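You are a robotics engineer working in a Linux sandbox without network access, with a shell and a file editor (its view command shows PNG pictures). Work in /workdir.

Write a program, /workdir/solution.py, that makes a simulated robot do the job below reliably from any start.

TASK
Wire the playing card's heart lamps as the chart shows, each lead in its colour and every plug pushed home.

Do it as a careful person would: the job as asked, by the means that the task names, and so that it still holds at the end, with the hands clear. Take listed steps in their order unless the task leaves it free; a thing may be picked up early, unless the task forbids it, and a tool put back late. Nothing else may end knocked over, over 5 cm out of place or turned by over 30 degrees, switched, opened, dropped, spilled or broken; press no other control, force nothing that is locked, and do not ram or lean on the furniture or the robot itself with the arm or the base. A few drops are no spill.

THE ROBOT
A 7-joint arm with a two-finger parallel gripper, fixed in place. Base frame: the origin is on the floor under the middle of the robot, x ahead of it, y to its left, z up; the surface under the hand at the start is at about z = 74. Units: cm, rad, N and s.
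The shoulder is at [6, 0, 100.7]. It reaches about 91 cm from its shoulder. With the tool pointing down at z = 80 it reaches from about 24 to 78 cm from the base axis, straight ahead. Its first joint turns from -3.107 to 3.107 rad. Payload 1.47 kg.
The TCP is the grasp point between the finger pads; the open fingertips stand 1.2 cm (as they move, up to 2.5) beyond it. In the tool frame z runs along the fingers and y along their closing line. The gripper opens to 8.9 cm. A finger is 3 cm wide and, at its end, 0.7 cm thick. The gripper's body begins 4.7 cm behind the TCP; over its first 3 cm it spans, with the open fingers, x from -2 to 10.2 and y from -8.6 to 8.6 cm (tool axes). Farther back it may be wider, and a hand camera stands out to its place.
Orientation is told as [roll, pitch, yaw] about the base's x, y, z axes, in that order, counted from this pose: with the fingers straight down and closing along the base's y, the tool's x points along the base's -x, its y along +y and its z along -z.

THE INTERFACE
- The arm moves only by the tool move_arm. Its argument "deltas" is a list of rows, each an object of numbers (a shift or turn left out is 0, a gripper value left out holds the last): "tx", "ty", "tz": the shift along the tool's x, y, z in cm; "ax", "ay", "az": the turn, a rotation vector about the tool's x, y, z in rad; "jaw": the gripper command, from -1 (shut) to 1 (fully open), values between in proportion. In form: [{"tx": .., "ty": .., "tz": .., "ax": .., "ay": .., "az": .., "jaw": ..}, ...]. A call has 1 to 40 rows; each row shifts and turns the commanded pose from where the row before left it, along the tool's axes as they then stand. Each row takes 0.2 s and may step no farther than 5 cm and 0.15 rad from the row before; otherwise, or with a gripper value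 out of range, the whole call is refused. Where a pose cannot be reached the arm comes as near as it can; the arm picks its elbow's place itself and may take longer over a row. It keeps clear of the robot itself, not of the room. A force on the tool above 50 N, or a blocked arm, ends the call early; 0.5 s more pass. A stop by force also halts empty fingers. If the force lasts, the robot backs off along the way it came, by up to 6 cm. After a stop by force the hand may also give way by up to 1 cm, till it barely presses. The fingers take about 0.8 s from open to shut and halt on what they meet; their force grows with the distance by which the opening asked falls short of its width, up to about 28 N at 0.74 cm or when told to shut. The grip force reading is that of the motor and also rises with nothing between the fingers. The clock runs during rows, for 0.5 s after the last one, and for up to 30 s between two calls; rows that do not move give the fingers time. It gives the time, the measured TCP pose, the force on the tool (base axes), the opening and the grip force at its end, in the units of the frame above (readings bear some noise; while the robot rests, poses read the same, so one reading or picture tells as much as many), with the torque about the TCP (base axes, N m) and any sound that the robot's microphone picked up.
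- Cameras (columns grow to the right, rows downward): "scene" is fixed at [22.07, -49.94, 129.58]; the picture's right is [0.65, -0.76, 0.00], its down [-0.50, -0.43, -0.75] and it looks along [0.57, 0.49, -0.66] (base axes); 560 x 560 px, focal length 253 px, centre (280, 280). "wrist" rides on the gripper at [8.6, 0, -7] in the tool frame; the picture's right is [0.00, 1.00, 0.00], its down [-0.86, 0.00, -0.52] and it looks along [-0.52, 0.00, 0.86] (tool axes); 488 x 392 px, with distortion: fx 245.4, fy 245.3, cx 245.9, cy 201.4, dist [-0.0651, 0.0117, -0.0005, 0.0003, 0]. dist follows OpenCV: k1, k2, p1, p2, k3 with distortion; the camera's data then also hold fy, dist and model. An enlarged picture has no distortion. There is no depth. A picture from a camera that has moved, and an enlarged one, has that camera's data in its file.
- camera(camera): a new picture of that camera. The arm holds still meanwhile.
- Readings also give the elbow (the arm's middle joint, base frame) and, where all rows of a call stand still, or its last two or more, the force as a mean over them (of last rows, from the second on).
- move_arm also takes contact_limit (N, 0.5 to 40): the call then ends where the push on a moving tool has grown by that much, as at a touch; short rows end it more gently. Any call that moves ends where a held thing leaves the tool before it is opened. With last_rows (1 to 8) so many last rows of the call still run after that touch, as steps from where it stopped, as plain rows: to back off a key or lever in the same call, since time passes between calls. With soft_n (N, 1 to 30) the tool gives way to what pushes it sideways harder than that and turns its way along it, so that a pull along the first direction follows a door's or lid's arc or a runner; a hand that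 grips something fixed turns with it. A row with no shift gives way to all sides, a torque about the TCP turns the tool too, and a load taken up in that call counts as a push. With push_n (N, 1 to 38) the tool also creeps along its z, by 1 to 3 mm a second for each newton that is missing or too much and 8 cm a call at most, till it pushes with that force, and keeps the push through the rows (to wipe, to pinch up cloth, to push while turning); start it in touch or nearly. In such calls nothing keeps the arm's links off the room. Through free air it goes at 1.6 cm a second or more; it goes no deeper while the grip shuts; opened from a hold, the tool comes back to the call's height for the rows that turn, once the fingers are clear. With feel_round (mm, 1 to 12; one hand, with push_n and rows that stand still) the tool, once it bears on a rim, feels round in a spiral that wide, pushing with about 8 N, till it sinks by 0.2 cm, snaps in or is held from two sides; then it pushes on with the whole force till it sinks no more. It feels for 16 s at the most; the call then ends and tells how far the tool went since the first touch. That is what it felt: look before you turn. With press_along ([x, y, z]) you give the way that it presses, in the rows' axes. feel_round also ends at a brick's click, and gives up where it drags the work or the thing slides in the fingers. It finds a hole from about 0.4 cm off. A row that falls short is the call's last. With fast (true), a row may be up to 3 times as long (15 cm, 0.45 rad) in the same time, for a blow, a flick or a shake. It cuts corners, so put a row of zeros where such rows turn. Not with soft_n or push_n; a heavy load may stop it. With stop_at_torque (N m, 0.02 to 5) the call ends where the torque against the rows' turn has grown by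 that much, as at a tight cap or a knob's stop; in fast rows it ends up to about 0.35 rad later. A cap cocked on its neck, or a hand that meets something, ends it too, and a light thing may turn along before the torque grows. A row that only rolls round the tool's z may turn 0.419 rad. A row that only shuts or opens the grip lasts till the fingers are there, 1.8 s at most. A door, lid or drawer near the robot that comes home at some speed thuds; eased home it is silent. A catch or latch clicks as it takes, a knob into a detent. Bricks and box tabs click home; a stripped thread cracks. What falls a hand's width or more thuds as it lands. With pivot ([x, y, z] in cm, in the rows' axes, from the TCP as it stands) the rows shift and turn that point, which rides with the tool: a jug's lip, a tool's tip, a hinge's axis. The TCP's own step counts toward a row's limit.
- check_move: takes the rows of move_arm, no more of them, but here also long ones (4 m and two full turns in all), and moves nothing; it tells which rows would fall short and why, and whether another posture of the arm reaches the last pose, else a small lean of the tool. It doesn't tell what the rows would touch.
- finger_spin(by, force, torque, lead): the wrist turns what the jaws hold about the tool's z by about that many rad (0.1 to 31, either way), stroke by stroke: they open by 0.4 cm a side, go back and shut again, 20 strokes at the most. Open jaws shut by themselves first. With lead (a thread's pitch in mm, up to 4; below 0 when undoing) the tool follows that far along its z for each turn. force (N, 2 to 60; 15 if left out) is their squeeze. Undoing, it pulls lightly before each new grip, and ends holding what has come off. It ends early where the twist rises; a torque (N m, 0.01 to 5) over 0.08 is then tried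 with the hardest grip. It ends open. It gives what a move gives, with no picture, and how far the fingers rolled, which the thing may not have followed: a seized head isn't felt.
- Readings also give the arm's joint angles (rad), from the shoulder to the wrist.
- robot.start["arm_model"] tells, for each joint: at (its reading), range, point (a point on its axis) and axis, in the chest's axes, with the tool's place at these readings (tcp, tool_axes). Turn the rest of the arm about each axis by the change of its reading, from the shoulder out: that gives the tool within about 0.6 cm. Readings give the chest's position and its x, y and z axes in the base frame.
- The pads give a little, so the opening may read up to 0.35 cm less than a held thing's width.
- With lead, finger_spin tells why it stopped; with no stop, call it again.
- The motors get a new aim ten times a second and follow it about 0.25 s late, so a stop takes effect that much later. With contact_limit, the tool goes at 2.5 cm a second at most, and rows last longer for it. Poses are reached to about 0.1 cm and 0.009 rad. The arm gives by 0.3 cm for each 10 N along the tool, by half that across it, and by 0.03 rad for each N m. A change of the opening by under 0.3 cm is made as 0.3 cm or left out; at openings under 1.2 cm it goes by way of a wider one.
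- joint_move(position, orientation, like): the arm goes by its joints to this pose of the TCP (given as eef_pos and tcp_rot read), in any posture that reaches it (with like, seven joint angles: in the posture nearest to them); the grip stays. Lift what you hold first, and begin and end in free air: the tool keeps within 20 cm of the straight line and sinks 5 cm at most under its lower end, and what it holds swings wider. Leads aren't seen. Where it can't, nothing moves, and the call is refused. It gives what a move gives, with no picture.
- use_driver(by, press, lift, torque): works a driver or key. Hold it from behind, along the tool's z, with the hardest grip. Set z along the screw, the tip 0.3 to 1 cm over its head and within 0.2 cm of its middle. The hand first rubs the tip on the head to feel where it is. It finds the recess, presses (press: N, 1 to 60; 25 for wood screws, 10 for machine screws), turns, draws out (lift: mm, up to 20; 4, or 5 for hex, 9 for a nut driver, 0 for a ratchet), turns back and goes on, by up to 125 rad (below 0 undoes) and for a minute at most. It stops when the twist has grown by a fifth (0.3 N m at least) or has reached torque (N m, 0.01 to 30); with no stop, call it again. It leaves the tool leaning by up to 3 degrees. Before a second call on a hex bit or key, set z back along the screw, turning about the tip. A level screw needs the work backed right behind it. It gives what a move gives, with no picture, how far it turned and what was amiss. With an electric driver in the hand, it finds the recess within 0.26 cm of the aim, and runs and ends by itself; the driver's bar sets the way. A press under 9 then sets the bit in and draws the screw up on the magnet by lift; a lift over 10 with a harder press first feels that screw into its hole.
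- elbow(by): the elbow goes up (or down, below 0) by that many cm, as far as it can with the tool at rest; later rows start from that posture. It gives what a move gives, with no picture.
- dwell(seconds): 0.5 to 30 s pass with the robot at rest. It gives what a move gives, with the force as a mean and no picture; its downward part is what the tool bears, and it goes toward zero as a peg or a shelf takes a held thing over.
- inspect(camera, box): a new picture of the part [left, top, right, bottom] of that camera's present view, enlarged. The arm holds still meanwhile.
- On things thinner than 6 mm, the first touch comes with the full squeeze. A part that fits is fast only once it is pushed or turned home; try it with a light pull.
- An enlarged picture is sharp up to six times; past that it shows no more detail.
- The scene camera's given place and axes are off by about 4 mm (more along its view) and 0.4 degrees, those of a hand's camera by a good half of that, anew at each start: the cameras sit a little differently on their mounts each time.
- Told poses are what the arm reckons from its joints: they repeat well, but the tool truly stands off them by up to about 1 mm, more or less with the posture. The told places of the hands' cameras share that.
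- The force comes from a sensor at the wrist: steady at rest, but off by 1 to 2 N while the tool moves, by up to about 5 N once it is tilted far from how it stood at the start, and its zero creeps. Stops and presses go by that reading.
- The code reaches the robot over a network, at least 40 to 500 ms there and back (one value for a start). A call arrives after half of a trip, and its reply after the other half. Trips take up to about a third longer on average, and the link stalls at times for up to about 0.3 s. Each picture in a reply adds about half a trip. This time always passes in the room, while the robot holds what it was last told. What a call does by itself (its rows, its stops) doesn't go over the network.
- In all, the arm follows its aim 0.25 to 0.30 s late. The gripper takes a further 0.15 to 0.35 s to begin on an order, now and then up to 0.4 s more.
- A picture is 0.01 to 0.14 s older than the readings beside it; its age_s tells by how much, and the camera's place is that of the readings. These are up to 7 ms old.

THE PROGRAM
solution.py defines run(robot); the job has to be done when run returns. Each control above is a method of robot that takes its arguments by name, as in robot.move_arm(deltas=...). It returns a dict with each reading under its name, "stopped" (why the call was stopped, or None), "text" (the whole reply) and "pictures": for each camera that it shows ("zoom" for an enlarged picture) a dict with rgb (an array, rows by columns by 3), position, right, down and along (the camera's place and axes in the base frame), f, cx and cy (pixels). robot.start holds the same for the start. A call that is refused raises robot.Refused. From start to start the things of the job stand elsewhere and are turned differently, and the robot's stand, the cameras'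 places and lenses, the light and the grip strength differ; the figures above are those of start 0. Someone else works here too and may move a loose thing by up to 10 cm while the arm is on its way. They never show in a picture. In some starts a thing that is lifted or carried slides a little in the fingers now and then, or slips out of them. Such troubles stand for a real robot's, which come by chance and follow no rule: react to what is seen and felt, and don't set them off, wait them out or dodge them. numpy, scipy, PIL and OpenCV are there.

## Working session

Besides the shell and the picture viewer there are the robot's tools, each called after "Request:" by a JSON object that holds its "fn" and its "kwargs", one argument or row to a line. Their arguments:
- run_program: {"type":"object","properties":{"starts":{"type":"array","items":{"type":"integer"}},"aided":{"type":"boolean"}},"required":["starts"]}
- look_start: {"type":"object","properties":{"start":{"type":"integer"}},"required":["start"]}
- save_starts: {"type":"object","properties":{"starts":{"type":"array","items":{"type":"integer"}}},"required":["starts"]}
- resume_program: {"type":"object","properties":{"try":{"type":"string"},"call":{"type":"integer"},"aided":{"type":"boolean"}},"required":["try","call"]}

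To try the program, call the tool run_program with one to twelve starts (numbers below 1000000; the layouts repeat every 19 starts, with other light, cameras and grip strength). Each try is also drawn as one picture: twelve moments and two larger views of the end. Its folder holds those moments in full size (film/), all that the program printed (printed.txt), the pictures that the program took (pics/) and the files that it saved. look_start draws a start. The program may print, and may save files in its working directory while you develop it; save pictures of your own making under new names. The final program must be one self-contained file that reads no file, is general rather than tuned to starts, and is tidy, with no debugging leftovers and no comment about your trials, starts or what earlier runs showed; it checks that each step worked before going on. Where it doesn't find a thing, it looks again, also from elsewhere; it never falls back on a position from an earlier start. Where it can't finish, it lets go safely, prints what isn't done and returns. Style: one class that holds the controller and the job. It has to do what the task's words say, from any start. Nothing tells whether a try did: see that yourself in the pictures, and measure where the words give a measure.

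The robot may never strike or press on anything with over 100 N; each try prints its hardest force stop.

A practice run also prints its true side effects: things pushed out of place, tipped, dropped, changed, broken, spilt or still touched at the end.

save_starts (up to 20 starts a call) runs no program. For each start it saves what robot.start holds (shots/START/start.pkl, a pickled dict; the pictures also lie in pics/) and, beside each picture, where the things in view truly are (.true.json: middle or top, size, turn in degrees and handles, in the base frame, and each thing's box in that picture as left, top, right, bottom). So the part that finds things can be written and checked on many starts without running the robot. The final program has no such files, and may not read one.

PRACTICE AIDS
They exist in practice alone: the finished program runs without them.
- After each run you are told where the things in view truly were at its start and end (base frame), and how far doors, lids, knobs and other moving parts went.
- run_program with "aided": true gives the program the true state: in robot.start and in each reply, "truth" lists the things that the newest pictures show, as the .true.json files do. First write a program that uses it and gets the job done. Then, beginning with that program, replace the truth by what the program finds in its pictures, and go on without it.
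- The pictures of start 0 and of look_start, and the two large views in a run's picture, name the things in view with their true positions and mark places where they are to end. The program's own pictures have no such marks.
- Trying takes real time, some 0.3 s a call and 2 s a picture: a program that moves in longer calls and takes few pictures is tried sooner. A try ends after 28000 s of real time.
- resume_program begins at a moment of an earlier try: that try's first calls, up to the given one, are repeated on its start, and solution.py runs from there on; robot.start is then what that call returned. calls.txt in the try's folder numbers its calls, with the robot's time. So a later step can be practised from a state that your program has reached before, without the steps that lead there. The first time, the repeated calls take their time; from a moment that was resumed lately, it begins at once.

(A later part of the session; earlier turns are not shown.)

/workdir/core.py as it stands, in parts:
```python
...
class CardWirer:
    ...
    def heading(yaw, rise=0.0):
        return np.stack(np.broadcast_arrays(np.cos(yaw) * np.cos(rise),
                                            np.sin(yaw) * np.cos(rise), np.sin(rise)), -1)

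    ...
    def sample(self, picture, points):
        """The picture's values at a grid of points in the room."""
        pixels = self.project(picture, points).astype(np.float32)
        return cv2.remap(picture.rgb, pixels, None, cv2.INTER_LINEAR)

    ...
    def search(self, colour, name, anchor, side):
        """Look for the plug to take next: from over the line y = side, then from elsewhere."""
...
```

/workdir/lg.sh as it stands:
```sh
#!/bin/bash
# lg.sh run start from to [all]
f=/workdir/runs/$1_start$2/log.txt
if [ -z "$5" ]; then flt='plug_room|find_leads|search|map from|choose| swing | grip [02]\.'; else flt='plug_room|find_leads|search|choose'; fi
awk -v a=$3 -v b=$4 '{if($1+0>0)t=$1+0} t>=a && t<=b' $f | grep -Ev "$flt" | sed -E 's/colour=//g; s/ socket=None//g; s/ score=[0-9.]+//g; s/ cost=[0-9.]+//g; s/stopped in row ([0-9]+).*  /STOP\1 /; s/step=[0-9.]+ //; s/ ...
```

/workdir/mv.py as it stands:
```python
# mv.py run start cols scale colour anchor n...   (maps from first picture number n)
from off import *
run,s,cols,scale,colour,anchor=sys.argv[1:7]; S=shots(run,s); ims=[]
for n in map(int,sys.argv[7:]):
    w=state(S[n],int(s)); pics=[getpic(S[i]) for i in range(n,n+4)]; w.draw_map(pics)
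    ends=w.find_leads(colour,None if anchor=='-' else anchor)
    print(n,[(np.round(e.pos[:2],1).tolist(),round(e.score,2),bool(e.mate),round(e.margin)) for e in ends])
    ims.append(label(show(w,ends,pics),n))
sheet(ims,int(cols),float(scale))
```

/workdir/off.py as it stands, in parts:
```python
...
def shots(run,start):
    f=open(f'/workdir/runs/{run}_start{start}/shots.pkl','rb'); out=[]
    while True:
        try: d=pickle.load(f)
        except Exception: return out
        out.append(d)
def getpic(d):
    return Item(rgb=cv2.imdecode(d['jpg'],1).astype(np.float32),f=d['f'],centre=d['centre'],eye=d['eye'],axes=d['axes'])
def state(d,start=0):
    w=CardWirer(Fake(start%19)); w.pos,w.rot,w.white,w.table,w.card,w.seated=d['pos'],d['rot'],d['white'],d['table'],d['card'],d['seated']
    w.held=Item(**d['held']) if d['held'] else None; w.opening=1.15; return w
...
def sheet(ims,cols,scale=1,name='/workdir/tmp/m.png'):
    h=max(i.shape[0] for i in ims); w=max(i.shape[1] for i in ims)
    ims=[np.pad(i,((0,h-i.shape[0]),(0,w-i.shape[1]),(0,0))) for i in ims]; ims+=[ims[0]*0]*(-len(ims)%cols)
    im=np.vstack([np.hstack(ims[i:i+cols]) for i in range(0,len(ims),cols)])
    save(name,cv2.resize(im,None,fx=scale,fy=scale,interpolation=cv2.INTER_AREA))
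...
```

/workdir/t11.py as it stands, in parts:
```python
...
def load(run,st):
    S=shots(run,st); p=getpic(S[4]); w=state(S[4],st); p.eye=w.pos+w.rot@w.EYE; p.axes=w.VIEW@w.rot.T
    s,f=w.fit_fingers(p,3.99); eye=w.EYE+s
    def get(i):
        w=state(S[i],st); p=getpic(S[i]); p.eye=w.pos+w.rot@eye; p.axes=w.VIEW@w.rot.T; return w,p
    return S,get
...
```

```bash
cd /workdir; grep -n -E "^[0-9]+ >connect|^[0-9]+ +>(drag|set_down|recover|reseat|check_plugs)|!" runs/020_start14/log.txt | cut -c1-200 | head -120; cat off.py
```

```text
23:37 >connect green 2 OUT None 28.152
42:45   >drag {colour=green pos=[76.6, 25.32, 74.4] yaw=-0.628 score=0.966 socket=None mate=[79.3, 28.82, 74.4] margin=27.739} 2 OUT False
124:151 >connect green 3 IN 2 OUT 3.952
134:160   >drag {colour=green pos=[48.2, 13.8, 74.4] yaw=1.257 score=0.929 socket=None mate=[55.04, -18.86, 74.4] margin=42.157} 3 IN True
207:249 >connect green 3 OUT None 28.152
222:256   >drag {colour=green pos=[72.6, 40.75, 74.4] yaw=0.209 score=0.954 socket=None mate=[71.2, 44.95, 74.4] margin=40.945} 3 OUT False
255:292   >drag {colour=green pos=[53.4, 41.63, 74.4] yaw=0.209 score=0.937 socket=None mate=[54.9, 40.03, 74.4] margin=40.651} 3 OUT True
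332:392 >connect green 4 IN 3 OUT 32.752
342:400   >drag {colour=green pos=[49.6, 19.09, 74.4] yaw=1.361 score=0.915 socket=None mate=[55.04, 9.94, 74.4] margin=5.000} 4 IN True
387:462   >drag {colour=green pos=[22.0, 6.7, 74.4] yaw=3.037 score=0.816 socket=None mate=[55.04, 10.85, 74.4] margin=15.880} 4 IN True
391:468     !find_cable the cable is not where it was
392:468   !drag the cable is not where it was
393:468   >recover 4 IN 3 OUT
405:476   >drag {colour=green pos=[49.4, 12.16, 74.4] yaw=-0.628 score=0.602 socket=None mate=[55.04, 10.85, 74.4] margin=24.237} 4 IN True
452:544   >drag {colour=green pos=[12.94, 11.01, 74.0] score=0.000 margin=0.000 yaw=3.142 socket=None mate=[55.04, 11.01, 74.4]} 4 IN False
456:549     !find_cable the cable is not where it was
457:549   !drag the cable is not where it was
458:549   >recover 4 IN 3 OUT
488:577   >drag {colour=green pos=[12.94, 11.24, 74.0] score=0.000 margin=0.000 yaw=3.142 socket=None mate=[55.04, 11.04, 74.4]} 4 IN False
492:582     !find_cable the cable is not where it was
493:582   !drag the cable is not where it was
494:582   >recover 4 IN 3 OUT
524:612   >drag {colour=green pos=[12.94, 11.23, 74.0] score=0.000 margin=0.000 yaw=3.142 socket=None mate=[55.04, 11.03, 74.4]} 4 IN False
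528:617     !find_cable the cable is not where it was
529:617   !drag the cable is not where it was
530:617   >recover 4 IN 3 OUT
560:645   >drag {colour=green pos=[12.94, 11.23, 74.0] score=0.000 margin=0.000 yaw=3.142 socket=None mate=[55.04, 11.03, 74.4]} 4 IN False
564:652     !find_cable the cable is not where it was
565:652   !drag the cable is not where it was
566:652   >recover 4 IN 3 OUT
596:681   >drag {colour=green pos=[12.94, 11.23, 74.0] score=0.000 margin=0.000 yaw=3.142 socket=None mate=[55.04, 11.03, 74.4]} 4 IN False
600:686     !find_cable the cable is not where it was
601:686   !drag the cable is not where it was
602:686   >recover 4 IN 3 OUT
632:715   >drag {colour=green pos=[12.94, 11.03, 74.0] score=0.000 margin=0.000 yaw=3.142 socket=None mate=[55.04, 11.03, 74.4]} 4 IN False
636:721     !find_cable the cable is not where it was
637:721   !drag the cable is not where it was
638:721   >recover 4 IN 3 OUT
668:749   >drag {colour=green pos=[12.94, 11.24, 74.0] score=0.000 margin=0.000 yaw=3.142 socket=None mate=[55.04, 11.04, 74.4]} 4 IN False
672:755     !find_cable the cable is not where it was
673:755   !drag the cable is not where it was
674:755   >recover 4 IN 3 OUT
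704:784   >drag {colour=green pos=[12.94, 10.83, 74.0] score=0.000 margin=0.000 yaw=3.142 socket=None mate=[55.04, 11.03, 74.4]} 4 IN False
708:790     !find_cable the cable is not where it was
709:790   !drag the cable is not where it was
710:790   >recover 4 IN 3 OUT
740:819   >drag {colour=green pos=[12.94, 11.25, 74.0] score=0.000 margin=0.000 yaw=3.142 socket=None mate=[55.04, 11.05, 74.4]} 4 IN False
744:824     !find_cable the cable is not where it was
745:824   !drag the cable is not where it was
746:824   >recover 4 IN 3 OUT
776:852   >drag {colour=green pos=[12.94, 10.83, 74.0] score=0.000 margin=0.000 yaw=3.142 socket=None mate=[55.04, 11.03, 74.4]} 4 IN False
780:858     !find_cable the cable is not where it was
781:858   !drag the cable is not where it was
782:858   >recover 4 IN 3 OUT
812:886   >drag {colour=green pos=[12.94, 10.84, 74.0] score=0.000 margin=0.000 yaw=3.142 socket=None mate=[55.04, 11.04, 74.4]} 4 IN False
816:891     !find_cable the cable is not where it was
817:891   !drag the cable is not where it was
818:891   >recover 4 IN 3 OUT
848:920   >drag {colour=green pos=[12.94, 11.04, 74.0] score=0.000 margin=0.000 yaw=3.142 socket=None mate=[55.04, 11.04, 74.4]} 4 IN False
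852:925     !find_cable the cable is not where it was
853:925   !drag the cable is not where it was
854:925   >recover 4 IN 3 OUT
884:952   >drag {colour=green pos=[12.94, 11.24, 74.0] score=0.000 margin=0.000 yaw=3.142 socket=None mate=[55.04, 11.04, 74.4]} 4 IN False
888:957     !find_cable the cable is not where it was
889:957   !drag the cable is not where it was
890:957   >recover 4 IN 3 OUT
920:984   >drag {colour=green pos=[12.94, 11.23, 74.0] score=0.000 margin=0.000 yaw=3.142 socket=None mate=[55.04, 11.03, 74.4]} 4 IN False
924:989     !find_cable the cable is not where it was
925:989   !drag the cable is not where it was
926:989   >recover 4 IN 3 OUT
956:1017   >drag {colour=green pos=[12.94, 10.83, 74.0] score=0.000 margin=0.000 yaw=3.142 socket=None mate=[55.04, 11.03, 74.4]} 4 IN False
960:1022     !find_cable the cable is not where it was
961:1022   !drag the cable is not where it was
962:1022   >recover 4 IN 3 OUT
965:1024 !connect the green lead did not go into 4 IN
966:1024 >connect green 2 IN None -31.848
1029:1088 >connect green 1 OUT 2 IN -36.448
1083:1151 >connect red battery None 28.152
1098:1159   >drag {colour=red pos=[80.8, 33.88, 74.4] yaw=-0.314 score=0.902 socket=None mate=[81.4, 38.18, 74.4] margin=40.937} battery False
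1175:1256 >connect red controller POWER battery 24.352
1229:1322 >connect blue button None -31.848
1244:1330   >drag {colour=blue pos=[69.7, -26.19, 74.4] yaw=-0.105 score=0.891 socket=None mate=[69.2, -30.59, 74.4] margin=30.981} button False
1321:1420 >connect blue controller BUTTON button -28.548
1375:1485 >connect green 1 IN None -31.848
1390:1492   >drag {colour=green pos=[82.0, -38.85, 74.4] yaw=-0.524 score=0.974 socket=None mate=[79.8, -42.65, 74.4] margin=41.777} 1 IN False
1467:1583 >connect green controller OUT 1 IN -36.332
1521:1650 >check_plugs
1557:1675 >connect green 3 OUT None 28.152
1572:1680   >drag {colour=green pos=[55.7, 21.49, 74.4] yaw=-0.628 score=0.919 socket=None mate=[48.2, 13.29, 74.4] margin=40.623} 3 OUT True
1606:1722   >drag {colour=green pos=[60.9, 24.06, 74.4] yaw=-0.733 score=0.920 socket=None mate=[48.2, 13.36, 74.4] margin=40.966} 3 OUT True
1683:1813 >connect green 4 IN 3 OUT 13.453
1693:1821   >drag {colour=green pos=[48.2, 13.7, 74.4] yaw=-0.838 score=0.885 socket=None mate=[55.04, 10.65, 74.4] margin=5.000} 4 IN True
1768:1922 >check_plugs
import pickle,numpy as np,cv2,glob,time,sys
from types import SimpleNamespace as Item
src=''.join(open(f).read() for f in sorted(glob.glob('/workdir/src/*.py')))
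exec(src)
class Fake:
    class Refused(Exception): pass
    def __init__(s,i=0): s.start=pickle.load(open(f'/workdir/shots/{i}/start.pkl','rb'))
def conv(p): return Item(rgb=p['rgb'].astype(np.float32),f=p['f'],centre=np.array([p['cx'],p['cy']]),eye=np.array(p['position']),axes=np.array([p['right'],p['down'],p['along']]))
def show(w,ends,pics=None,scale=1):
    m=w.map
    if pics is not None: im=np.clip(w.mosaic(pics,0.4)[1]/w.white*170,0,255).astype(np.uint8)
    else: im=(np.stack([m.cover[c] for c in('red','green','blue')],-1)*255).astype(np.uint8)
    im=np.ascontiguousarray(im[::-1,::-1]); H,W=im.shape[:2]
    def px(p): return (int(round(W-1-(p[1]-m.corner[1])/w.CELL)),int(round(H-1-(p[0]-m.corner[0])/w.CELL)))
    cols=[(255,255,0),(255,0,255),(0,255,255),(255,128,0)]; k=0; seen=[]
    for e in ends:
        cv2.arrowedLine(im,px(e.pos),px(e.pos+3.5*w.heading(e.yaw)),(255,255,255),1)
        cv2.putText(im,'%.2f'%getattr(e,'score',0),px(e.pos+5*w.heading(e.yaw)+[0,1.5,0]),0,.4,(255,255,255),1)
        if e.mate is not None and not any(e.mate is s for s in seen):
            seen.append(e); cv2.polylines(im,[np.array([px(p) for p in e.course])],False,cols[k%4],1)
            cv2.putText(im,'m%.0f L%.1f'%(e.margin,(len(e.course)-1)/2),px(e.course[len(e.course)//2]+[-2,4]),0,.4,cols[k%4],1); k+=1
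    return im
def save(n,im): cv2.imwrite(n,im[...,::-1])
def shots(run,start):
    f=open(f'/workdir/runs/{run}_start{start}/shots.pkl','rb'); out=[]
    while True:
        try: d=pickle.load(f)
        except Exception: return out
        out.append(d)
def getpic(d):
    return Item(rgb=cv2.imdecode(d['jpg'],1).astype(np.float32),f=d['f'],centre=d['centre'],eye=d['eye'],axes=d['axes'])
def state(d,start=0):
    w=CardWirer(Fake(start%19)); w.pos,w.rot,w.white,w.table,w.card,w.seated=d['pos'],d['rot'],d['white'],d['table'],d['card'],d['seated']
    w.held=Item(**d['held']) if d['held'] else None; w.opening=1.15; return w
def gam(p): return (255*(p.rgb/255.)**0.75).astype(np.uint8).copy()
def sheet(ims,cols,scale=1,name='/workdir/tmp/m.png'):
    h=max(i.shape[0] for i in ims); w=max(i.shape[1] for i in ims)
    ims=[np.pad(i,((0,h-i.shape[0]),(0,w-i.shape[1]),(0,0))) for i in ims]; ims+=[ims[0]*0]*(-len(ims)%cols)
    im=np.vstack([np.hstack(ims[i:i+cols]) for i in range(0,len(ims),cols)])
    save(name,cv2.resize(im,None,fx=scale,fy=scale,interpolation=cv2.INTER_AREA))
def label(im,t): cv2.putText(im,str(t),(4,18),0,.6,(255,0,255),2); return im
```

```bash
cd /workdir; W=200 ./lg.sh 020 11 700 860 all | grep -v "depth" | head -130
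```

```text
703 grip 1.90 -> None @ [51.19,-35.98,108.36] F [-1.2,0.2,0.6] o 1.88 j [-0.04,-1.11] #403
704 swing [57.84,-34.41,85.58] <rot 2.97 -0.00> -> None @ [57.85,-34.42,85.51] F [-0.1,0.2,0.2] o 1.88 j [-0.01,-0.42] #404
704 find_cable <pic 125> {point=[57.85,-34.36,74.04] yaw=2.97 lean=0.00 length=30.50} blue -> None
708 move [57.85,-34.36,78.08] <rot 2.97 -0.00> limit=5 -> True @ [57.89,-34.42,78.11] F [-0.1,0.5,0.3] o 1.88 j [-0.01,-0.42] #406
708 find_cable <pic 126> {point=[57.86,-34.31,74.04] yaw=3.02 lean=0.00 length=30.50} blue -> None
709 move [57.86,-34.31,77.68] <rot 3.02 -0.00> limit=5 -> True @ [57.84,-34.34,77.65] F [-0.1,0.3,0.3] o 1.88 j [-0.01,-0.46] #408
712 move [57.85,-34.32,76.07] <rot 3.02 0.00> limit=2.50 -> False @ [57.88,-34.34,76.84] F [-0.5,0.2,1.1] o 1.88 j [-0.01,-0.46] STOP10 #409
713 move [57.85,-34.32,76.07] <rot 3.02 0.00> limit=2.50 -> False @ [57.87,-34.35,76.83] F [-0.4,0.4,1.3] o 1.88 j [-0.01,-0.46] STOP3 #410
713 touch [0,0,-1.0] 1.60 1.10 -> True @ [57.87,-34.35,76.83] F [-0.4,0.4,1.3] o 1.88 j [-0.01,-0.46] STOP3 #410
715 grip 0 -> None @ [57.87,-34.35,76.83] F [-0.1,0.2,0.3] o 0.28 j [-0.01,-0.46] #411
716 move [57.87,-34.35,78.43] limit=6 -> True @ [57.83,-34.33,78.36] F [-0.1,0.6,0.3] o 0.28 j [-0.01,-0.46] #412
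726 move [36.12,-37.64,78.43] limit=6 -> True @ [36.08,-37.73,78.37] F [-0.2,0.2,0.1] o 0.28 j [-0.08,-0.8] #413
726 >let_go
727 move [36.1,-37.67,77.42] limit=4 -> True @ [36.17,-37.73,77.43] F [-0.1,0.4,0.3] o 0.28 j [-0.08,-0.8] #414
729 move [36.13,-37.7,76.22] <rot 3.02 0.00> limit=2.50 -> False @ [36.13,-37.73,76.66] F [0.0,0.5,1.1] o 0.28 j [-0.07,-0.8] STOP8 #415
729 touch [0,0,-1.0] 1.20 0.00 -> True @ [36.13,-37.73,76.66] F [0.0,0.5,1.1] o 0.28 j [-0.07,-0.8] STOP8 #415
731 grip 2.20 -> None @ [36.13,-37.72,76.66] F [-0.1,0.4,0.3] o 2.2 j [-0.07,-0.8] #416
733 move [36.13,-37.73,87.58] limit=None -> True @ [36.06,-37.75,87.51] F [0.3,0.0,0.3] o 2.2 j [-0.09,-0.78] #417
734 grip 0 -> None @ [36.05,-37.74,87.49] F [0.1,0.1,0.2] o 0.0 j [-0.09,-0.78] #418
737 swing [45.4,-30.92,112.04] <rot 3.14 -0.00> -> None @ [45.36,-30.97,111.99] F [0.0,0.0,0.3] o 0.0 j [-0.01,-0.66] #419
740 swing [51.17,-30.92,108.32] <rot 3.14 -0.63> -> None @ [51.11,-30.92,108.29] F [-0.8,0.5,0.2] o 0.0 j [-0.04,-1.03] #422
 map from pics [127,128,129,130]
740 >drag {blue pos=[47.1,-38.86,74.44] yaw=0.00 mate=[56.0,-30.06,74.44] margin=25.83} button True
740 plan_drag {blue pos=[47.1,-38.86,74.44] yaw=0.00 mate=[56.0,-30.06,74.44] margin=25.83} button True -> ({point=[42.0,-38.61,74.04] yaw=3.10 lean=0.00 length=2.50},[4.98,-3.35,0.0])
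743 grip 1.90 -> None @ [51.18,-30.85,108.27] F [-1.0,0.5,0.5] o 1.88 j [-0.04,-1.03] #425
744 swing [42.0,-38.61,85.58] <rot 3.10 -0.00> -> None @ [41.96,-38.62,85.6] F [0.4,0.2,0.1] o 1.88 j [-0.02,-0.78] #426
744 find_cable <pic 131> {point=[42.01,-38.51,74.04] yaw=3.10 lean=0.00 length=2.50} blue -> None
749 move [42.01,-38.51,78.08] <rot 3.10 -0.00> limit=5 -> True @ [42.02,-38.5,78.04] F [-0.1,0.2,0.1] o 1.88 j [-0.02,-0.79] #428
749 find_cable <pic 132> {point=[42.01,-38.51,74.04] yaw=3.10 lean=0.00 length=2.50} blue -> None
750 move [42.01,-38.51,77.68] <rot 3.10 -0.00> limit=5 -> True @ [42.01,-38.47,77.66] F [0.2,0.2,-0.1] o 1.88 j [-0.02,-0.79] #430
753 move [42.01,-38.5,76.07] <rot 3.10 0.00> limit=2.50 -> False @ [42.02,-38.52,76.62] F [-0.4,0.4,1.0] o 1.88 j [-0.02,-0.79] STOP11 #431
753 touch [0,0,-1.0] 1.60 1.10 -> True @ [42.02,-38.52,76.62] F [-0.4,0.4,1.0] o 1.88 j [-0.02,-0.79] STOP11 #431
754 grip 0 -> None @ [42.02,-38.52,76.62] F [-0.2,0.1,0.2] o 0.32 j [-0.02,-0.79] #432
759 move [42.02,-38.52,87.12] limit=6 -> True @ [42.06,-38.41,87.1] F [0.3,0.3,0.2] o 0.32 j [-0.04,-0.78] #433
763 move [51.08,-42.15,87.12] limit=6 -> True @ [51.05,-42.05,87.11] F [0.3,-0.1,0.3] o 0.32 j [-0.02,-0.71] #434
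768 move [47.0,-41.87,78.22] limit=6 -> True @ [46.97,-41.78,78.25] F [0.2,0.1,0.0] o 0.32 j [-0.03,-0.76] #435
768 >let_go
769 move [46.99,-41.83,77.36] limit=4 -> True @ [46.97,-41.79,77.31] F [0.5,0.2,0.3] o 0.32 j [-0.03,-0.76] #436
772 move [46.98,-41.81,76.14] <rot 3.10 0.00> limit=2.50 -> False @ [47.02,-41.86,76.61] F [-0.1,0.3,0.8] o 0.32 j [-0.03,-0.76] STOP9 #437
772 touch [0,0,-1.0] 1.20 0.00 -> True @ [47.02,-41.86,76.61] F [-0.1,0.3,0.8] o 0.32 j [-0.03,-0.76] STOP9 #437
773 grip 2.20 -> None @ [46.93,-41.82,76.64] F [-0.5,-0.1,0.9] o 2.2 j [-0.03,-0.76] #438
776 move [47.02,-41.86,87.55] limit=None -> True @ [47.0,-41.88,87.57] F [0.3,0.2,-0.2] o 2.2 j [-0.04,-0.76] #439
777 grip 0 -> None @ [47.0,-41.88,87.57] F [0.5,0.1,-0.2] o 0.0 j [-0.04,-0.76] #440
778 swing [45.4,-36.0,112.04] <rot 3.14 -0.00> -> None @ [45.43,-35.95,112.08] F [0.0,0.3,0.0] o 0.0 j [-0.03,-0.74] #441
781 swing [51.17,-36.0,108.32] <rot 3.14 -0.63> -> None @ [51.16,-35.99,108.31] F [-0.5,0.4,0.2] o 0.0 j [-0.02,-1.1] #444
 map from pics [133,134,135,136]
781 route {blue pos=[52.1,-42.31,74.44] yaw=-0.10 mate=[55.9,-30.01,74.44] margin=24.56} button -> (2.49,True)
781 >pick {blue pos=[52.1,-42.31,74.44] yaw=-0.10 mate=[55.9,-30.01,74.44] margin=24.56} 2.49
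784 grip 2.20 -> None @ [51.19,-35.95,108.31] F [-0.5,0.4,0.4] o 2.2 j [-0.02,-1.1] #447
789 swing [52.39,-34.3,87.4] <rot -0.10 -0.00> 2.49 -> None @ [52.42,-34.24,87.41] F [0.2,0.4,0.4] o 2.2 j [-0.07,2.59] #448
790 swing [51.55,-42.25,84.4] <rot -0.10 -0.00> 2.49 -> None @ [51.58,-42.24,84.49] F [-0.2,0.0,0.6] o 2.2 j [0,2.49] #450
790 fit_plug (<pic 137>,<pic 138>) {blue pos=[52.1,-42.31,74.44] yaw=-0.10 mate=[55.9,-30.01,74.44] margin=24.56} -> ([51.7,-41.98,74.75,-0.07,-0.09],0.76)
790 locate {blue pos=[51.76,-41.99,74.62] yaw=-0.06 mate=[55.9,-30.01,74.44] margin=24.56 rise=0.00} 2.49 -> True
794 move [51.22,-41.95,78.28] <rot -0.07 -0.00> limit=5 -> True @ [51.18,-41.91,78.12] F [0.3,-0.2,0.2] o 2.2 j [-0.01,2.46] #452
795 move [51.06,-41.98,77.98] <rot -0.07 -0.00> limit=5 -> True @ [51.09,-42.01,77.9] F [0.3,0.3,0.3] o 2.2 j [-0.01,2.44] #454
798 move [51.07,-41.99,76.15] <rot -0.06 0.00> limit=2.50 -> False @ [51.1,-42.01,76.66] F [0.1,0.4,0.5] o 2.2 j [-0.01,2.44] STOP12 #455
799 move [51.07,-41.99,76.15] <rot -0.06 0.00> limit=2.50 -> False @ [51.1,-42.01,76.66] F [0.0,0.4,0.9] o 2.2 j [-0.01,2.44] STOP3 #456
799 touch [0,0,-1.0] 1.80 1.40 -> True @ [51.1,-42.01,76.66] F [0.0,0.4,0.9] o 2.2 j [-0.01,2.44] STOP3 #456
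801 grip 0 -> None @ [51.11,-42.01,76.66] F [0.2,0.4,0.3] o 1.16 j [-0.01,2.44] #457
801 find_rim <pic 140> -> [-0.59,0.02,2.04]
804 move [51.1,-42.01,83.08] limit=8 -> True @ [51.05,-41.96,83.02] F [0.2,0.0,0.5] o 1.16 j [-0.03,2.44] #459
804 find_rim <pic 141> -> [-0.58,0.02,2.04]
804 find_pin <pic 141> -> 0.73
 held {blue centre=[-0.58,0.02,2.04] rise=-0.00 tip=[-3.38,0.01,2.05] roll=0.00 end=[51.61,-42.02,74.62]}
804 pick -> True
804 >deliver button None
817 move [50.95,-11.67,83.02] <rot -0.00 -0.00> limit=5 -> True @ [50.9,-11.66,82.98] F [0.2,0.0,-0.2] o 1.12 j [0.11,2.91] #461
817 >insert button
817 >find_socket button
820 move [50.93,-11.68,78.11] <rot -0.00 -0.01> limit=5 -> True @ [50.9,-11.71,78.09] F [0.5,-0.1,0.2] o 1.12 j [0.09,2.93] #462
820 find_rim <pic 142> -> [-0.62,0.01,2.04]
820 find_ring <pic 142> [56.6,-11.67,76.04] blue -> [56.6,-11.67,75.76]
822 move [52.53,-11.68,78.53] <rot -0.00 -0.01> limit=5 -> True @ [52.53,-11.69,78.48] F [0.1,0.1,0.3] o 1.12 j [0.09,2.93] #464
824 move [54.03,-11.69,78.51] <rot 0.00 -0.00> limit=2.50 -> False @ [52.85,-11.7,78.39] F [0.1,0.0,0.4] o 1.12 j [0.09,2.93] STOP6 #465
825 move [54.03,-11.69,78.51] <rot 0.00 -0.00> limit=2.50 -> False @ [52.85,-11.72,78.49] F [-0.4,0.2,0.4] o 1.12 j [0.09,2.93] STOP3 #466
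825 touch [1.0,0,0.0] 1.50 -> True @ [52.85,-11.72,78.49] F [-0.4,0.2,0.4] o 1.12 j [0.09,2.93] STOP3 #466
826 move [51.76,-11.68,78.13] <rot -0.00 -0.01> limit=5 -> True @ [51.76,-11.71,78.11] F [0.2,0.0,0.2] o 1.12 j [0.09,2.92] #467
826 find_ring <pic 143> [56.22,-11.67,76.06] blue -> [56.22,-11.67,76.0]
826 find_socket -> [56.22,-11.67,76.0]
826 >push_home [56.22,-11.67,76.0] False
828 move [52.56,-11.68,78.12] <rot -0.00 -0.01> limit=5 -> True @ [52.56,-11.71,78.08] F [0.2,0.1,0.3] o 1.12 j [0.08,2.94] #469
830 move [53.46,-11.69,78.1] limit=6 -> True @ [53.26,-11.67,78.06] F [-3.9,0.1,-0.2] o 1.12 j [0.08,2.95] #470
832 press 18 -> None @ [54.35,-11.67,78.03] F [-18.2,0.8,6.9] o 1.12 j [0.07,2.95] SNAP #471
834 press 18 (0.00,0.00,0.00) -> None @ [54.35,-11.67,78.02] F [-18.3,0.9,6.7] o 1.12 j [0.07,2.95] #472
834 push_home -> True
834 move [54.18,-11.67,78.02] -> True @ [54.33,-11.67,78.0] F [-15.1,1.6,5.4] o 1.12 j [0.07,2.95] #473
836 grip 2.20 -> None @ [54.34,-11.67,78.02] F [0.0,0.1,0.3] o 2.2 j [0.07,2.95] #474
838 move [54.24,-11.67,87.57] limit=None -> True @ [54.86,-11.62,87.74] F [0.2,0.1,0.2] o 2.2 j [0.06,2.93] #475
838 connect -> -30.01
838 >connect blue controller BUTTON button -30.01
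840 grip 0 -> None @ [54.86,-11.62,87.74] F [0.2,0.2,0.3] o 0.0 j [0.06,2.93] #476
845 swing [45.4,-30.01,112.04] <rot 3.14 -0.00> -> None @ [45.42,-30.04,112.03] F [0.5,0.0,0.2] o 0.0 j [0.03,-0.65] #477
847 swing [51.17,-30.01,108.32] <rot 3.14 -0.63> -> None @ [51.21,-29.99,108.3] F [-0.7,-0.1,0.5] o 0.0 j [-0.01,-1.01] #480
 map from pics [144,145,146,147]
847 >drag {blue pos=[55.1,-30.0,74.44] yaw=-0.41 mate=[55.25,-10.98,74.44] margin=33.99} controller BUTTON True
847 plan_drag {blue pos=[55.1,-30.0,74.44] yaw=-0.41 mate=[55.25,-10.98,74.44] margin=33.99} controller BUTTON True -> ({point=[41.5,-18.59,74.04] yaw=2.78 lean=0.00 length=15.50},[-1.75,-7.81,0.0])
850 grip 1.90 -> None @ [51.19,-30.02,108.3] F [-0.8,0.1,1.0] o 1.88 j [-0.01,-1.02] #483
852 swing [41.5,-18.59,85.58] <rot 2.79 -0.00> -> None @ [41.45,-18.56,85.56] F [0.1,0.0,0.2] o 1.88 j [0.16,-0.13] #484
852 find_cable <pic 148> {point=[41.5,-18.59,74.04] yaw=2.63 lean=0.00 length=15.50} blue -> None
856 move [41.5,-18.59,78.08] <rot 2.64 -0.00> limit=5 -> True @ [41.5,-18.63,78.04] F [0.6,0.2,0.7] o 1.88 j [0.14,0.04] #486
856 find_cable <pic 149> {point=[41.5,-18.59,74.04] yaw=2.68 lean=0.00 length=15.50} blue -> None
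857 move [41.5,-18.59,77.68] <rot 2.69 -0.00> limit=5 -> True @ [41.51,-18.59,77.72] F [0.2,0.4,0.7] o 1.88 j [0.14,0.0] #488
860 move [41.5,-18.59,76.1] <rot 2.69 -0.00> limit=2.50 -> False @ [41.52,-18.59,76.89] F [-0.2,0.3,1.9] o 1.88 j [0.13,0.01] STOP10 #489
```

```bash
cd /workdir; W=200 ./lg.sh 020 11 860 950 all | grep -v "depth" | head -70; python3 mv.py 020 11 3 0.6 blue button 144 150 156 162; 
```

```text
860 move [41.5,-18.59,76.1] <rot 2.69 -0.00> limit=2.50 -> False @ [41.52,-18.59,76.89] F [-0.2,0.3,1.9] o 1.88 j [0.13,0.01] STOP10 #489
861 move [41.5,-18.59,76.1] <rot 2.69 -0.00> limit=2.50 -> False @ [41.53,-18.6,76.88] F [0.2,0.3,1.6] o 1.88 j [0.13,0.01] STOP3 #490
861 touch [0,0,-1.0] 1.60 1.10 -> True @ [41.53,-18.6,76.88] F [0.2,0.3,1.6] o 1.88 j [0.13,0.01] STOP3 #490
863 grip 0 -> None @ [41.53,-18.6,76.87] F [0.6,0.3,0.4] o 0.0 j [0.13,0.01] #491
863 !drag the fingers did not close on a cable
863 >recover controller BUTTON button
864 grip 2.20 -> None @ [41.57,-18.56,76.92] F [0.7,-0.8,2.1] o 2.16 j [0.13,0.01] #492
866 move [41.53,-18.6,87.54] limit=None -> True @ [41.52,-18.55,87.52] F [0.4,0.2,0.6] o 2.2 j [0.13,-0.04] #493
868 grip 0 -> None @ [41.51,-18.54,87.51] F [0.3,0.2,0.4] o 0.0 j [0.13,-0.04] #494
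870 swing [45.4,-23.66,112.04] <rot 3.14 -0.00> -> None @ [45.44,-23.65,112.02] F [0.2,0.2,0.3] o 0.0 j [0.06,-0.54] #495
872 swing [51.17,-23.66,108.32] <rot 3.14 -0.63> -> None @ [51.19,-23.68,108.32] F [-0.2,0.2,1.0] o 0.0 j [-0.02,-0.88] #498
 map from pics [150,151,152,153]
872 >drag {blue pos=[54.7,-30.58,74.44] yaw=-0.52 mate=[55.25,-11.22,74.44] margin=34.03} controller BUTTON True
872 plan_drag {blue pos=[54.7,-30.58,74.44] yaw=-0.52 mate=[55.25,-11.22,74.44] margin=34.03} controller BUTTON True -> ({point=[40.62,-17.07,74.04] yaw=-3.04 lean=0.00 length=17.50},[-0.57,-7.98,0.0]
875 grip 1.90 -> None @ [51.2,-23.66,108.31] F [-0.7,0.1,0.9] o 1.88 j [-0.02,-0.88] #501
876 swing [40.62,-17.07,85.58] <rot -3.04 -0.00> -> None @ [40.61,-17.08,85.59] F [0.6,0.0,0.7] o 1.88 j [0.0,-0.56] #502
876 find_cable <pic 154> {point=[40.61,-16.97,74.04] yaw=-3.14 lean=0.00 length=17.50} blue -> None
880 move [40.61,-16.97,78.08] <rot 3.14 -0.00> limit=5 -> True @ [40.64,-16.96,78.07] F [0.5,-0.1,0.5] o 1.88 j [0.0,-0.45] #504
880 find_cable <pic 155> {point=[40.61,-16.97,74.04] yaw=-3.14 lean=0.00 length=17.50} blue -> None
882 move [40.61,-16.97,77.68] <rot 3.14 -0.00> limit=5 -> True @ [40.59,-16.94,77.65] F [-0.1,0.3,0.7] o 1.88 j [0.0,-0.46] #506
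884 move [40.6,-16.96,76.07] <rot 3.14 -0.01> limit=2.50 -> False @ [40.64,-16.92,76.6] F [0.4,0.2,0.8] o 1.88 j [0.0,-0.46] STOP11 #507
884 touch [0,0,-1.0] 1.60 1.10 -> True @ [40.64,-16.92,76.6] F [0.4,0.2,0.8] o 1.88 j [0.0,-0.46] STOP11 #507
886 grip 0 -> None @ [40.64,-16.92,76.6] F [0.4,0.2,0.6] o 0.32 j [0.0,-0.46] #508
890 move [40.64,-16.92,84.6] limit=6 -> True @ [40.63,-16.94,84.61] F [0.3,0.3,0.4] o 0.28 j [0,-0.46] #509
897 move [51.35,-35.79,84.6] limit=6 -> False @ [48.82,-31.01,84.43] F [0.9,2.4,-0.1] o 0.28 j [-0.08,-0.66] STOP12 #510
897 >let_go
902 move [48.82,-31.01,77.38] limit=4 -> True @ [48.82,-31.18,77.57] F [0.3,0.7,0.7] o 0.28 j [-0.08,-0.67] #511
904 move [48.82,-31.08,76.26] <rot -3.14 -0.00> limit=2.50 -> False @ [48.78,-31.19,76.94] F [0.0,0.4,2.3] o 0.28 j [-0.08,-0.67] STOP8 #512
904 touch [0,0,-1.0] 1.20 0.00 -> True @ [48.78,-31.19,76.94] F [0.0,0.4,2.3] o 0.28 j [-0.08,-0.67] STOP8 #512
906 grip 2.20 -> None @ [48.78,-31.21,76.92] F [-0.1,-0.8,2.2] o 2.16 j [-0.08,-0.67] #513
908 move [48.78,-31.19,87.6] limit=None -> True @ [48.7,-31.09,87.5] F [0.3,2.3,-0.6] o 2.2 j [-0.09,-0.66] #514
909 grip 0 -> None @ [48.81,-30.96,87.34] F [1.2,4.6,0.7] o 0.28 j [-0.09,-0.66] #515
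911 swing [45.4,-24.13,112.04] <rot 3.14 -0.00> -> None @ [45.35,-24.19,111.98] F [0.3,0.0,1.0] o 0.24 j [-0.07,-0.55] #516
913 swing [51.17,-24.13,108.32] <rot 3.14 -0.63> -> None @ [51.2,-24.07,108.31] F [-0.8,0.5,0.9] o 0.24 j [-0.05,-0.88] #519
 map from pics [156,157,158,159]
913 route {blue pos=[22.2,-24.94,74.44] yaw=3.03 mate=[55.26,-11.2,74.44] margin=12.41} controller BUTTON -> (-0.87,True)
913 >pick {blue pos=[22.2,-24.94,74.44] yaw=3.03 mate=[55.26,-11.2,74.44] margin=12.41} -0.87
918 grip 2.20 -> None @ [51.17,-24.11,108.29] F [-0.8,0.7,0.9] o 2.16 j [-0.05,-0.88] #522
920 swing [23.58,-17.04,87.4] <rot 3.04 -0.00> -0.87 -> None @ [23.53,-17.05,87.33] F [0.3,0.2,0.4] o 2.16 j [-0.02,-0.65] #523
922 swing [22.75,-25.0,84.4] <rot 3.04 -0.00> -0.87 -> None @ [22.75,-24.99,84.4] F [0.0,0.6,0.9] o 2.16 j [-0.03,-0.86] #525
922 fit_plug (<pic 160>,<pic 161>) {blue pos=[22.2,-24.94,74.44] yaw=3.03 mate=[55.26,-11.2,74.44] margin=12.41} -> ([21.61,-25.28,73.6,3.24,0.49],0.05)
922 !locate the plug is not where it was
922 !pick the plug is not where it was
922 >recover controller BUTTON button
922 grip 2.20 -> None @ [22.75,-24.99,84.4] F [0.0,0.6,0.9] o 2.16 j [-0.03,-0.86] #526
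923 move [22.75,-24.99,87.58] limit=None -> True @ [22.74,-24.95,87.6] F [0.4,0.4,0.5] o 2.16 j [-0.03,-0.86] #527
924 grip 0 -> None @ [22.74,-24.95,87.59] F [0.2,0.4,0.5] o 0.0 j [-0.03,-0.86] #528
927 swing [45.4,-20.36,112.04] <rot 3.14 -0.00> -> None @ [45.43,-20.33,112.08] F [0.6,0.4,0.8] o 0.0 j [0.02,-0.48] #529
929 swing [51.17,-20.36,108.32] <rot 3.14 -0.63> -> None @ [51.18,-20.41,108.35] F [-0.9,0.0,1.1] o 0.0 j [-0.02,-0.79] #532
 map from pics [162,163,164,165]
929 grip 0 -> None @ [51.18,-20.41,108.35] F [-0.9,0.0,1.1] o 0.0 j [-0.02,-0.79] #534
933 swing [45.4,23.03,112.04] <rot 3.14 -0.00> -> None @ [45.43,23.08,112.07] F [0.2,0.3,0.7] o 0.0 j [0.04,0.52] #535
935 swing [51.17,23.03,108.32] <rot 3.14 -0.63> -> None @ [51.14,23.07,108.24] F [-1.0,0.7,0.9] o 0.0 j [0.04,0.86] #538
 map from pics [166,167,168,169]
935 grip 0 -> None @ [51.14,23.07,108.24] F [-1.0,0.7,0.9] o 0.0 j [0.04,0.86] #540
939 swing [45.4,-6.97,112.04] <rot 3.14 -0.00> -> None @ [45.39,-7.0,112.06] F [0.2,0.3,0.3] o 0.0 j [-0.01,-0.17] #541
941 swing [51.17,-6.97,108.32] <rot 3.14 -0.63> -> None @ [51.18,-6.93,108.37] F [-1.0,0.2,1.0] o 0.0 j [-0.02,-0.3] #544
 map from pics [170,171,172,173]
941 grip 0 -> None @ [51.18,-6.93,108.37] F [-1.0,0.2,1.0] o 0.0 j [-0.02,-0.3] #546
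945 swing [45.4,-12.36,112.04] <rot 3.14 -0.00> -> None @ [45.44,-12.36,112.03] F [0.4,0.1,0.5] o 0.0 j [-0.06,-0.29] #547
947 swing [51.17,-12.36,108.32] <rot 3.14 -0.63> -> None @ [51.18,-12.39,108.3] F [-0.8,0.1,0.8] o 0.0 j [-0.02,-0.52] #550
 map from pics [174,175,176,177]
947 >drag {blue pos=[13.15,-11.84,74.04] margin=0.00 yaw=3.14 mate=[55.25,-11.64,74.44]} controller BUTTON False
947 plan_drag {blue pos=[13.15,-11.84,74.04] margin=0.00 yaw=3.14 mate=[55.25,-11.64,74.44]} controller BUTTON False -> ({point=[25.65,-11.84,74.04] yaw=-3.14 lean=0.00 length=12.50},[17.82,-2.54,0.0]
950 grip 1.90 -> None @ [51.18,-12.38,108.29] F [-0.9,0.3,0.7] o 1.88 j [-0.02,-0.52] #553
144 [([55.1, -30.0], 0.8, True, 34), ([55.3, -11.0], 1.0, True, 34)]
150 [([54.7, -30.6], 0.88, True, 34), ([55.3, -11.2], 1.0, True, 34)]
156 [([22.2, -24.9], 0.75, True, 12), ([36.5, -23.3], 0.64, True, 16), ([21.8, -22.1], 0.63, True, 16), ([39.9, -14.6], 0.61, True, 8), ([45.8, -21.1], 0.6, True, 8), ([55.3, -11.2], 1.0, True, 12)]
162 [([57.6, -21.8], 0.92, True, 2), ([48.9, -24.7], 0.92, True, 2), ([55.3, -11.3], 1.0, False, 0)]
```

View /workdir/tmp/m.png

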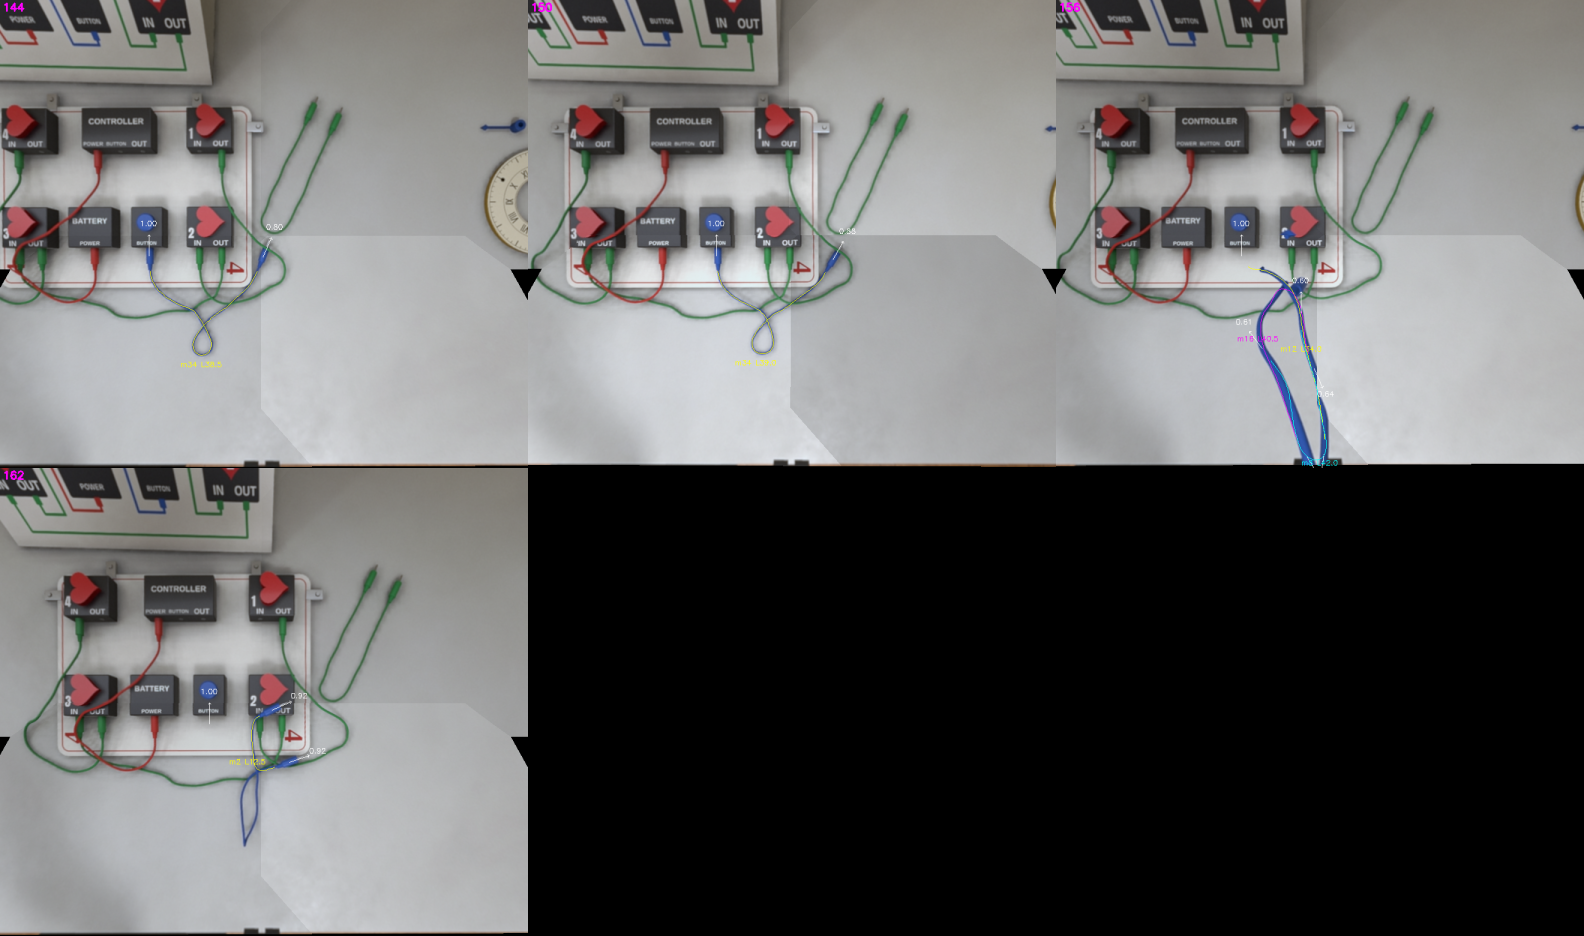

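```bash
cd /workdir; cat > t26.py <<'E'
from off import *
import re
def cases(run,start):
    log=open(f'runs/{run}_start{start}/log.txt').read().split('\n'); felt={}; name=None
    for l in log:
        m=re.search(r'>find_socket (.*)$',l)
        if m: name=m.group(1)
        m=re.search(r'find_socket -> (\[.*\])',l)
        if m: felt[name]=np.array(eval(m.group(1)))
    S=shots(run,start); out={}
    for n,d in enumerate(S):
        if abs(np.arcsin(-d['rot'][2,0])+0.5)<0.03 and d['eye'][2]<d['table']+27 and d['held'] is None and d['f']>900:
            w=state(d,start); w.felt=felt
            fw=w.heading(w.card[2])
            k=min(felt,key=lambda k:np.linalg.norm(felt[k]-3.4*fw+23*w.UP-d['eye']))
            if np.linalg.norm(felt[k]-3.4*fw+23*w.UP-d['eye'])<1.2 and k in w.seated: out[k]=(n,w,getpic(d))
    return out
if __name__=='__main__':
    allc={}
    for s in (5,7,10,11,12,13,14,15,16,17,18):
        c=cases('020',s); print(s,len(c))
        allc[s]={k:(n,dict(pos=w.pos,rot=w.rot,white=w.white,table=w.table,card=w.card,seated=w.seated,held=None),w.felt,vars(p)) for k,(n,w,p) in c.items()}
    pickle.dump(allc,open('tmp/so.pkl','wb'))
E
python3 t26.py
cat > t27.py <<'E'
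from off import *
A=pickle.load(open('tmp/so.pkl','rb'))
ims=[]
for s in (10,15,16,18):
  for k,(n,d,felt,p) in list(A[s].items())[:12]:
    w=state(d,s); p=Item(**p); fw,lf=w.heading(w.card[2]+np.array([0,np.pi/2]))
    a,b=np.mgrid[1.0:-2.2:-0.02,2:-2:-0.02]
    pts=felt[k]+a[...,None]*fw+b[...,None]*lf
    im=(255*(w.sample(p,pts)/255)**0.6).astype(np.uint8).copy(); cv2.putText(im,f'{s} {k}',(2,12),0,.4,(255,0,255),1); ims.append(im)
sheet(ims,8)
E
python3 t27.py
```

```text
5 12
7 12
10 12
11 12
12 12
13 12
14 12
15 12
16 12
17 12
18 12
```

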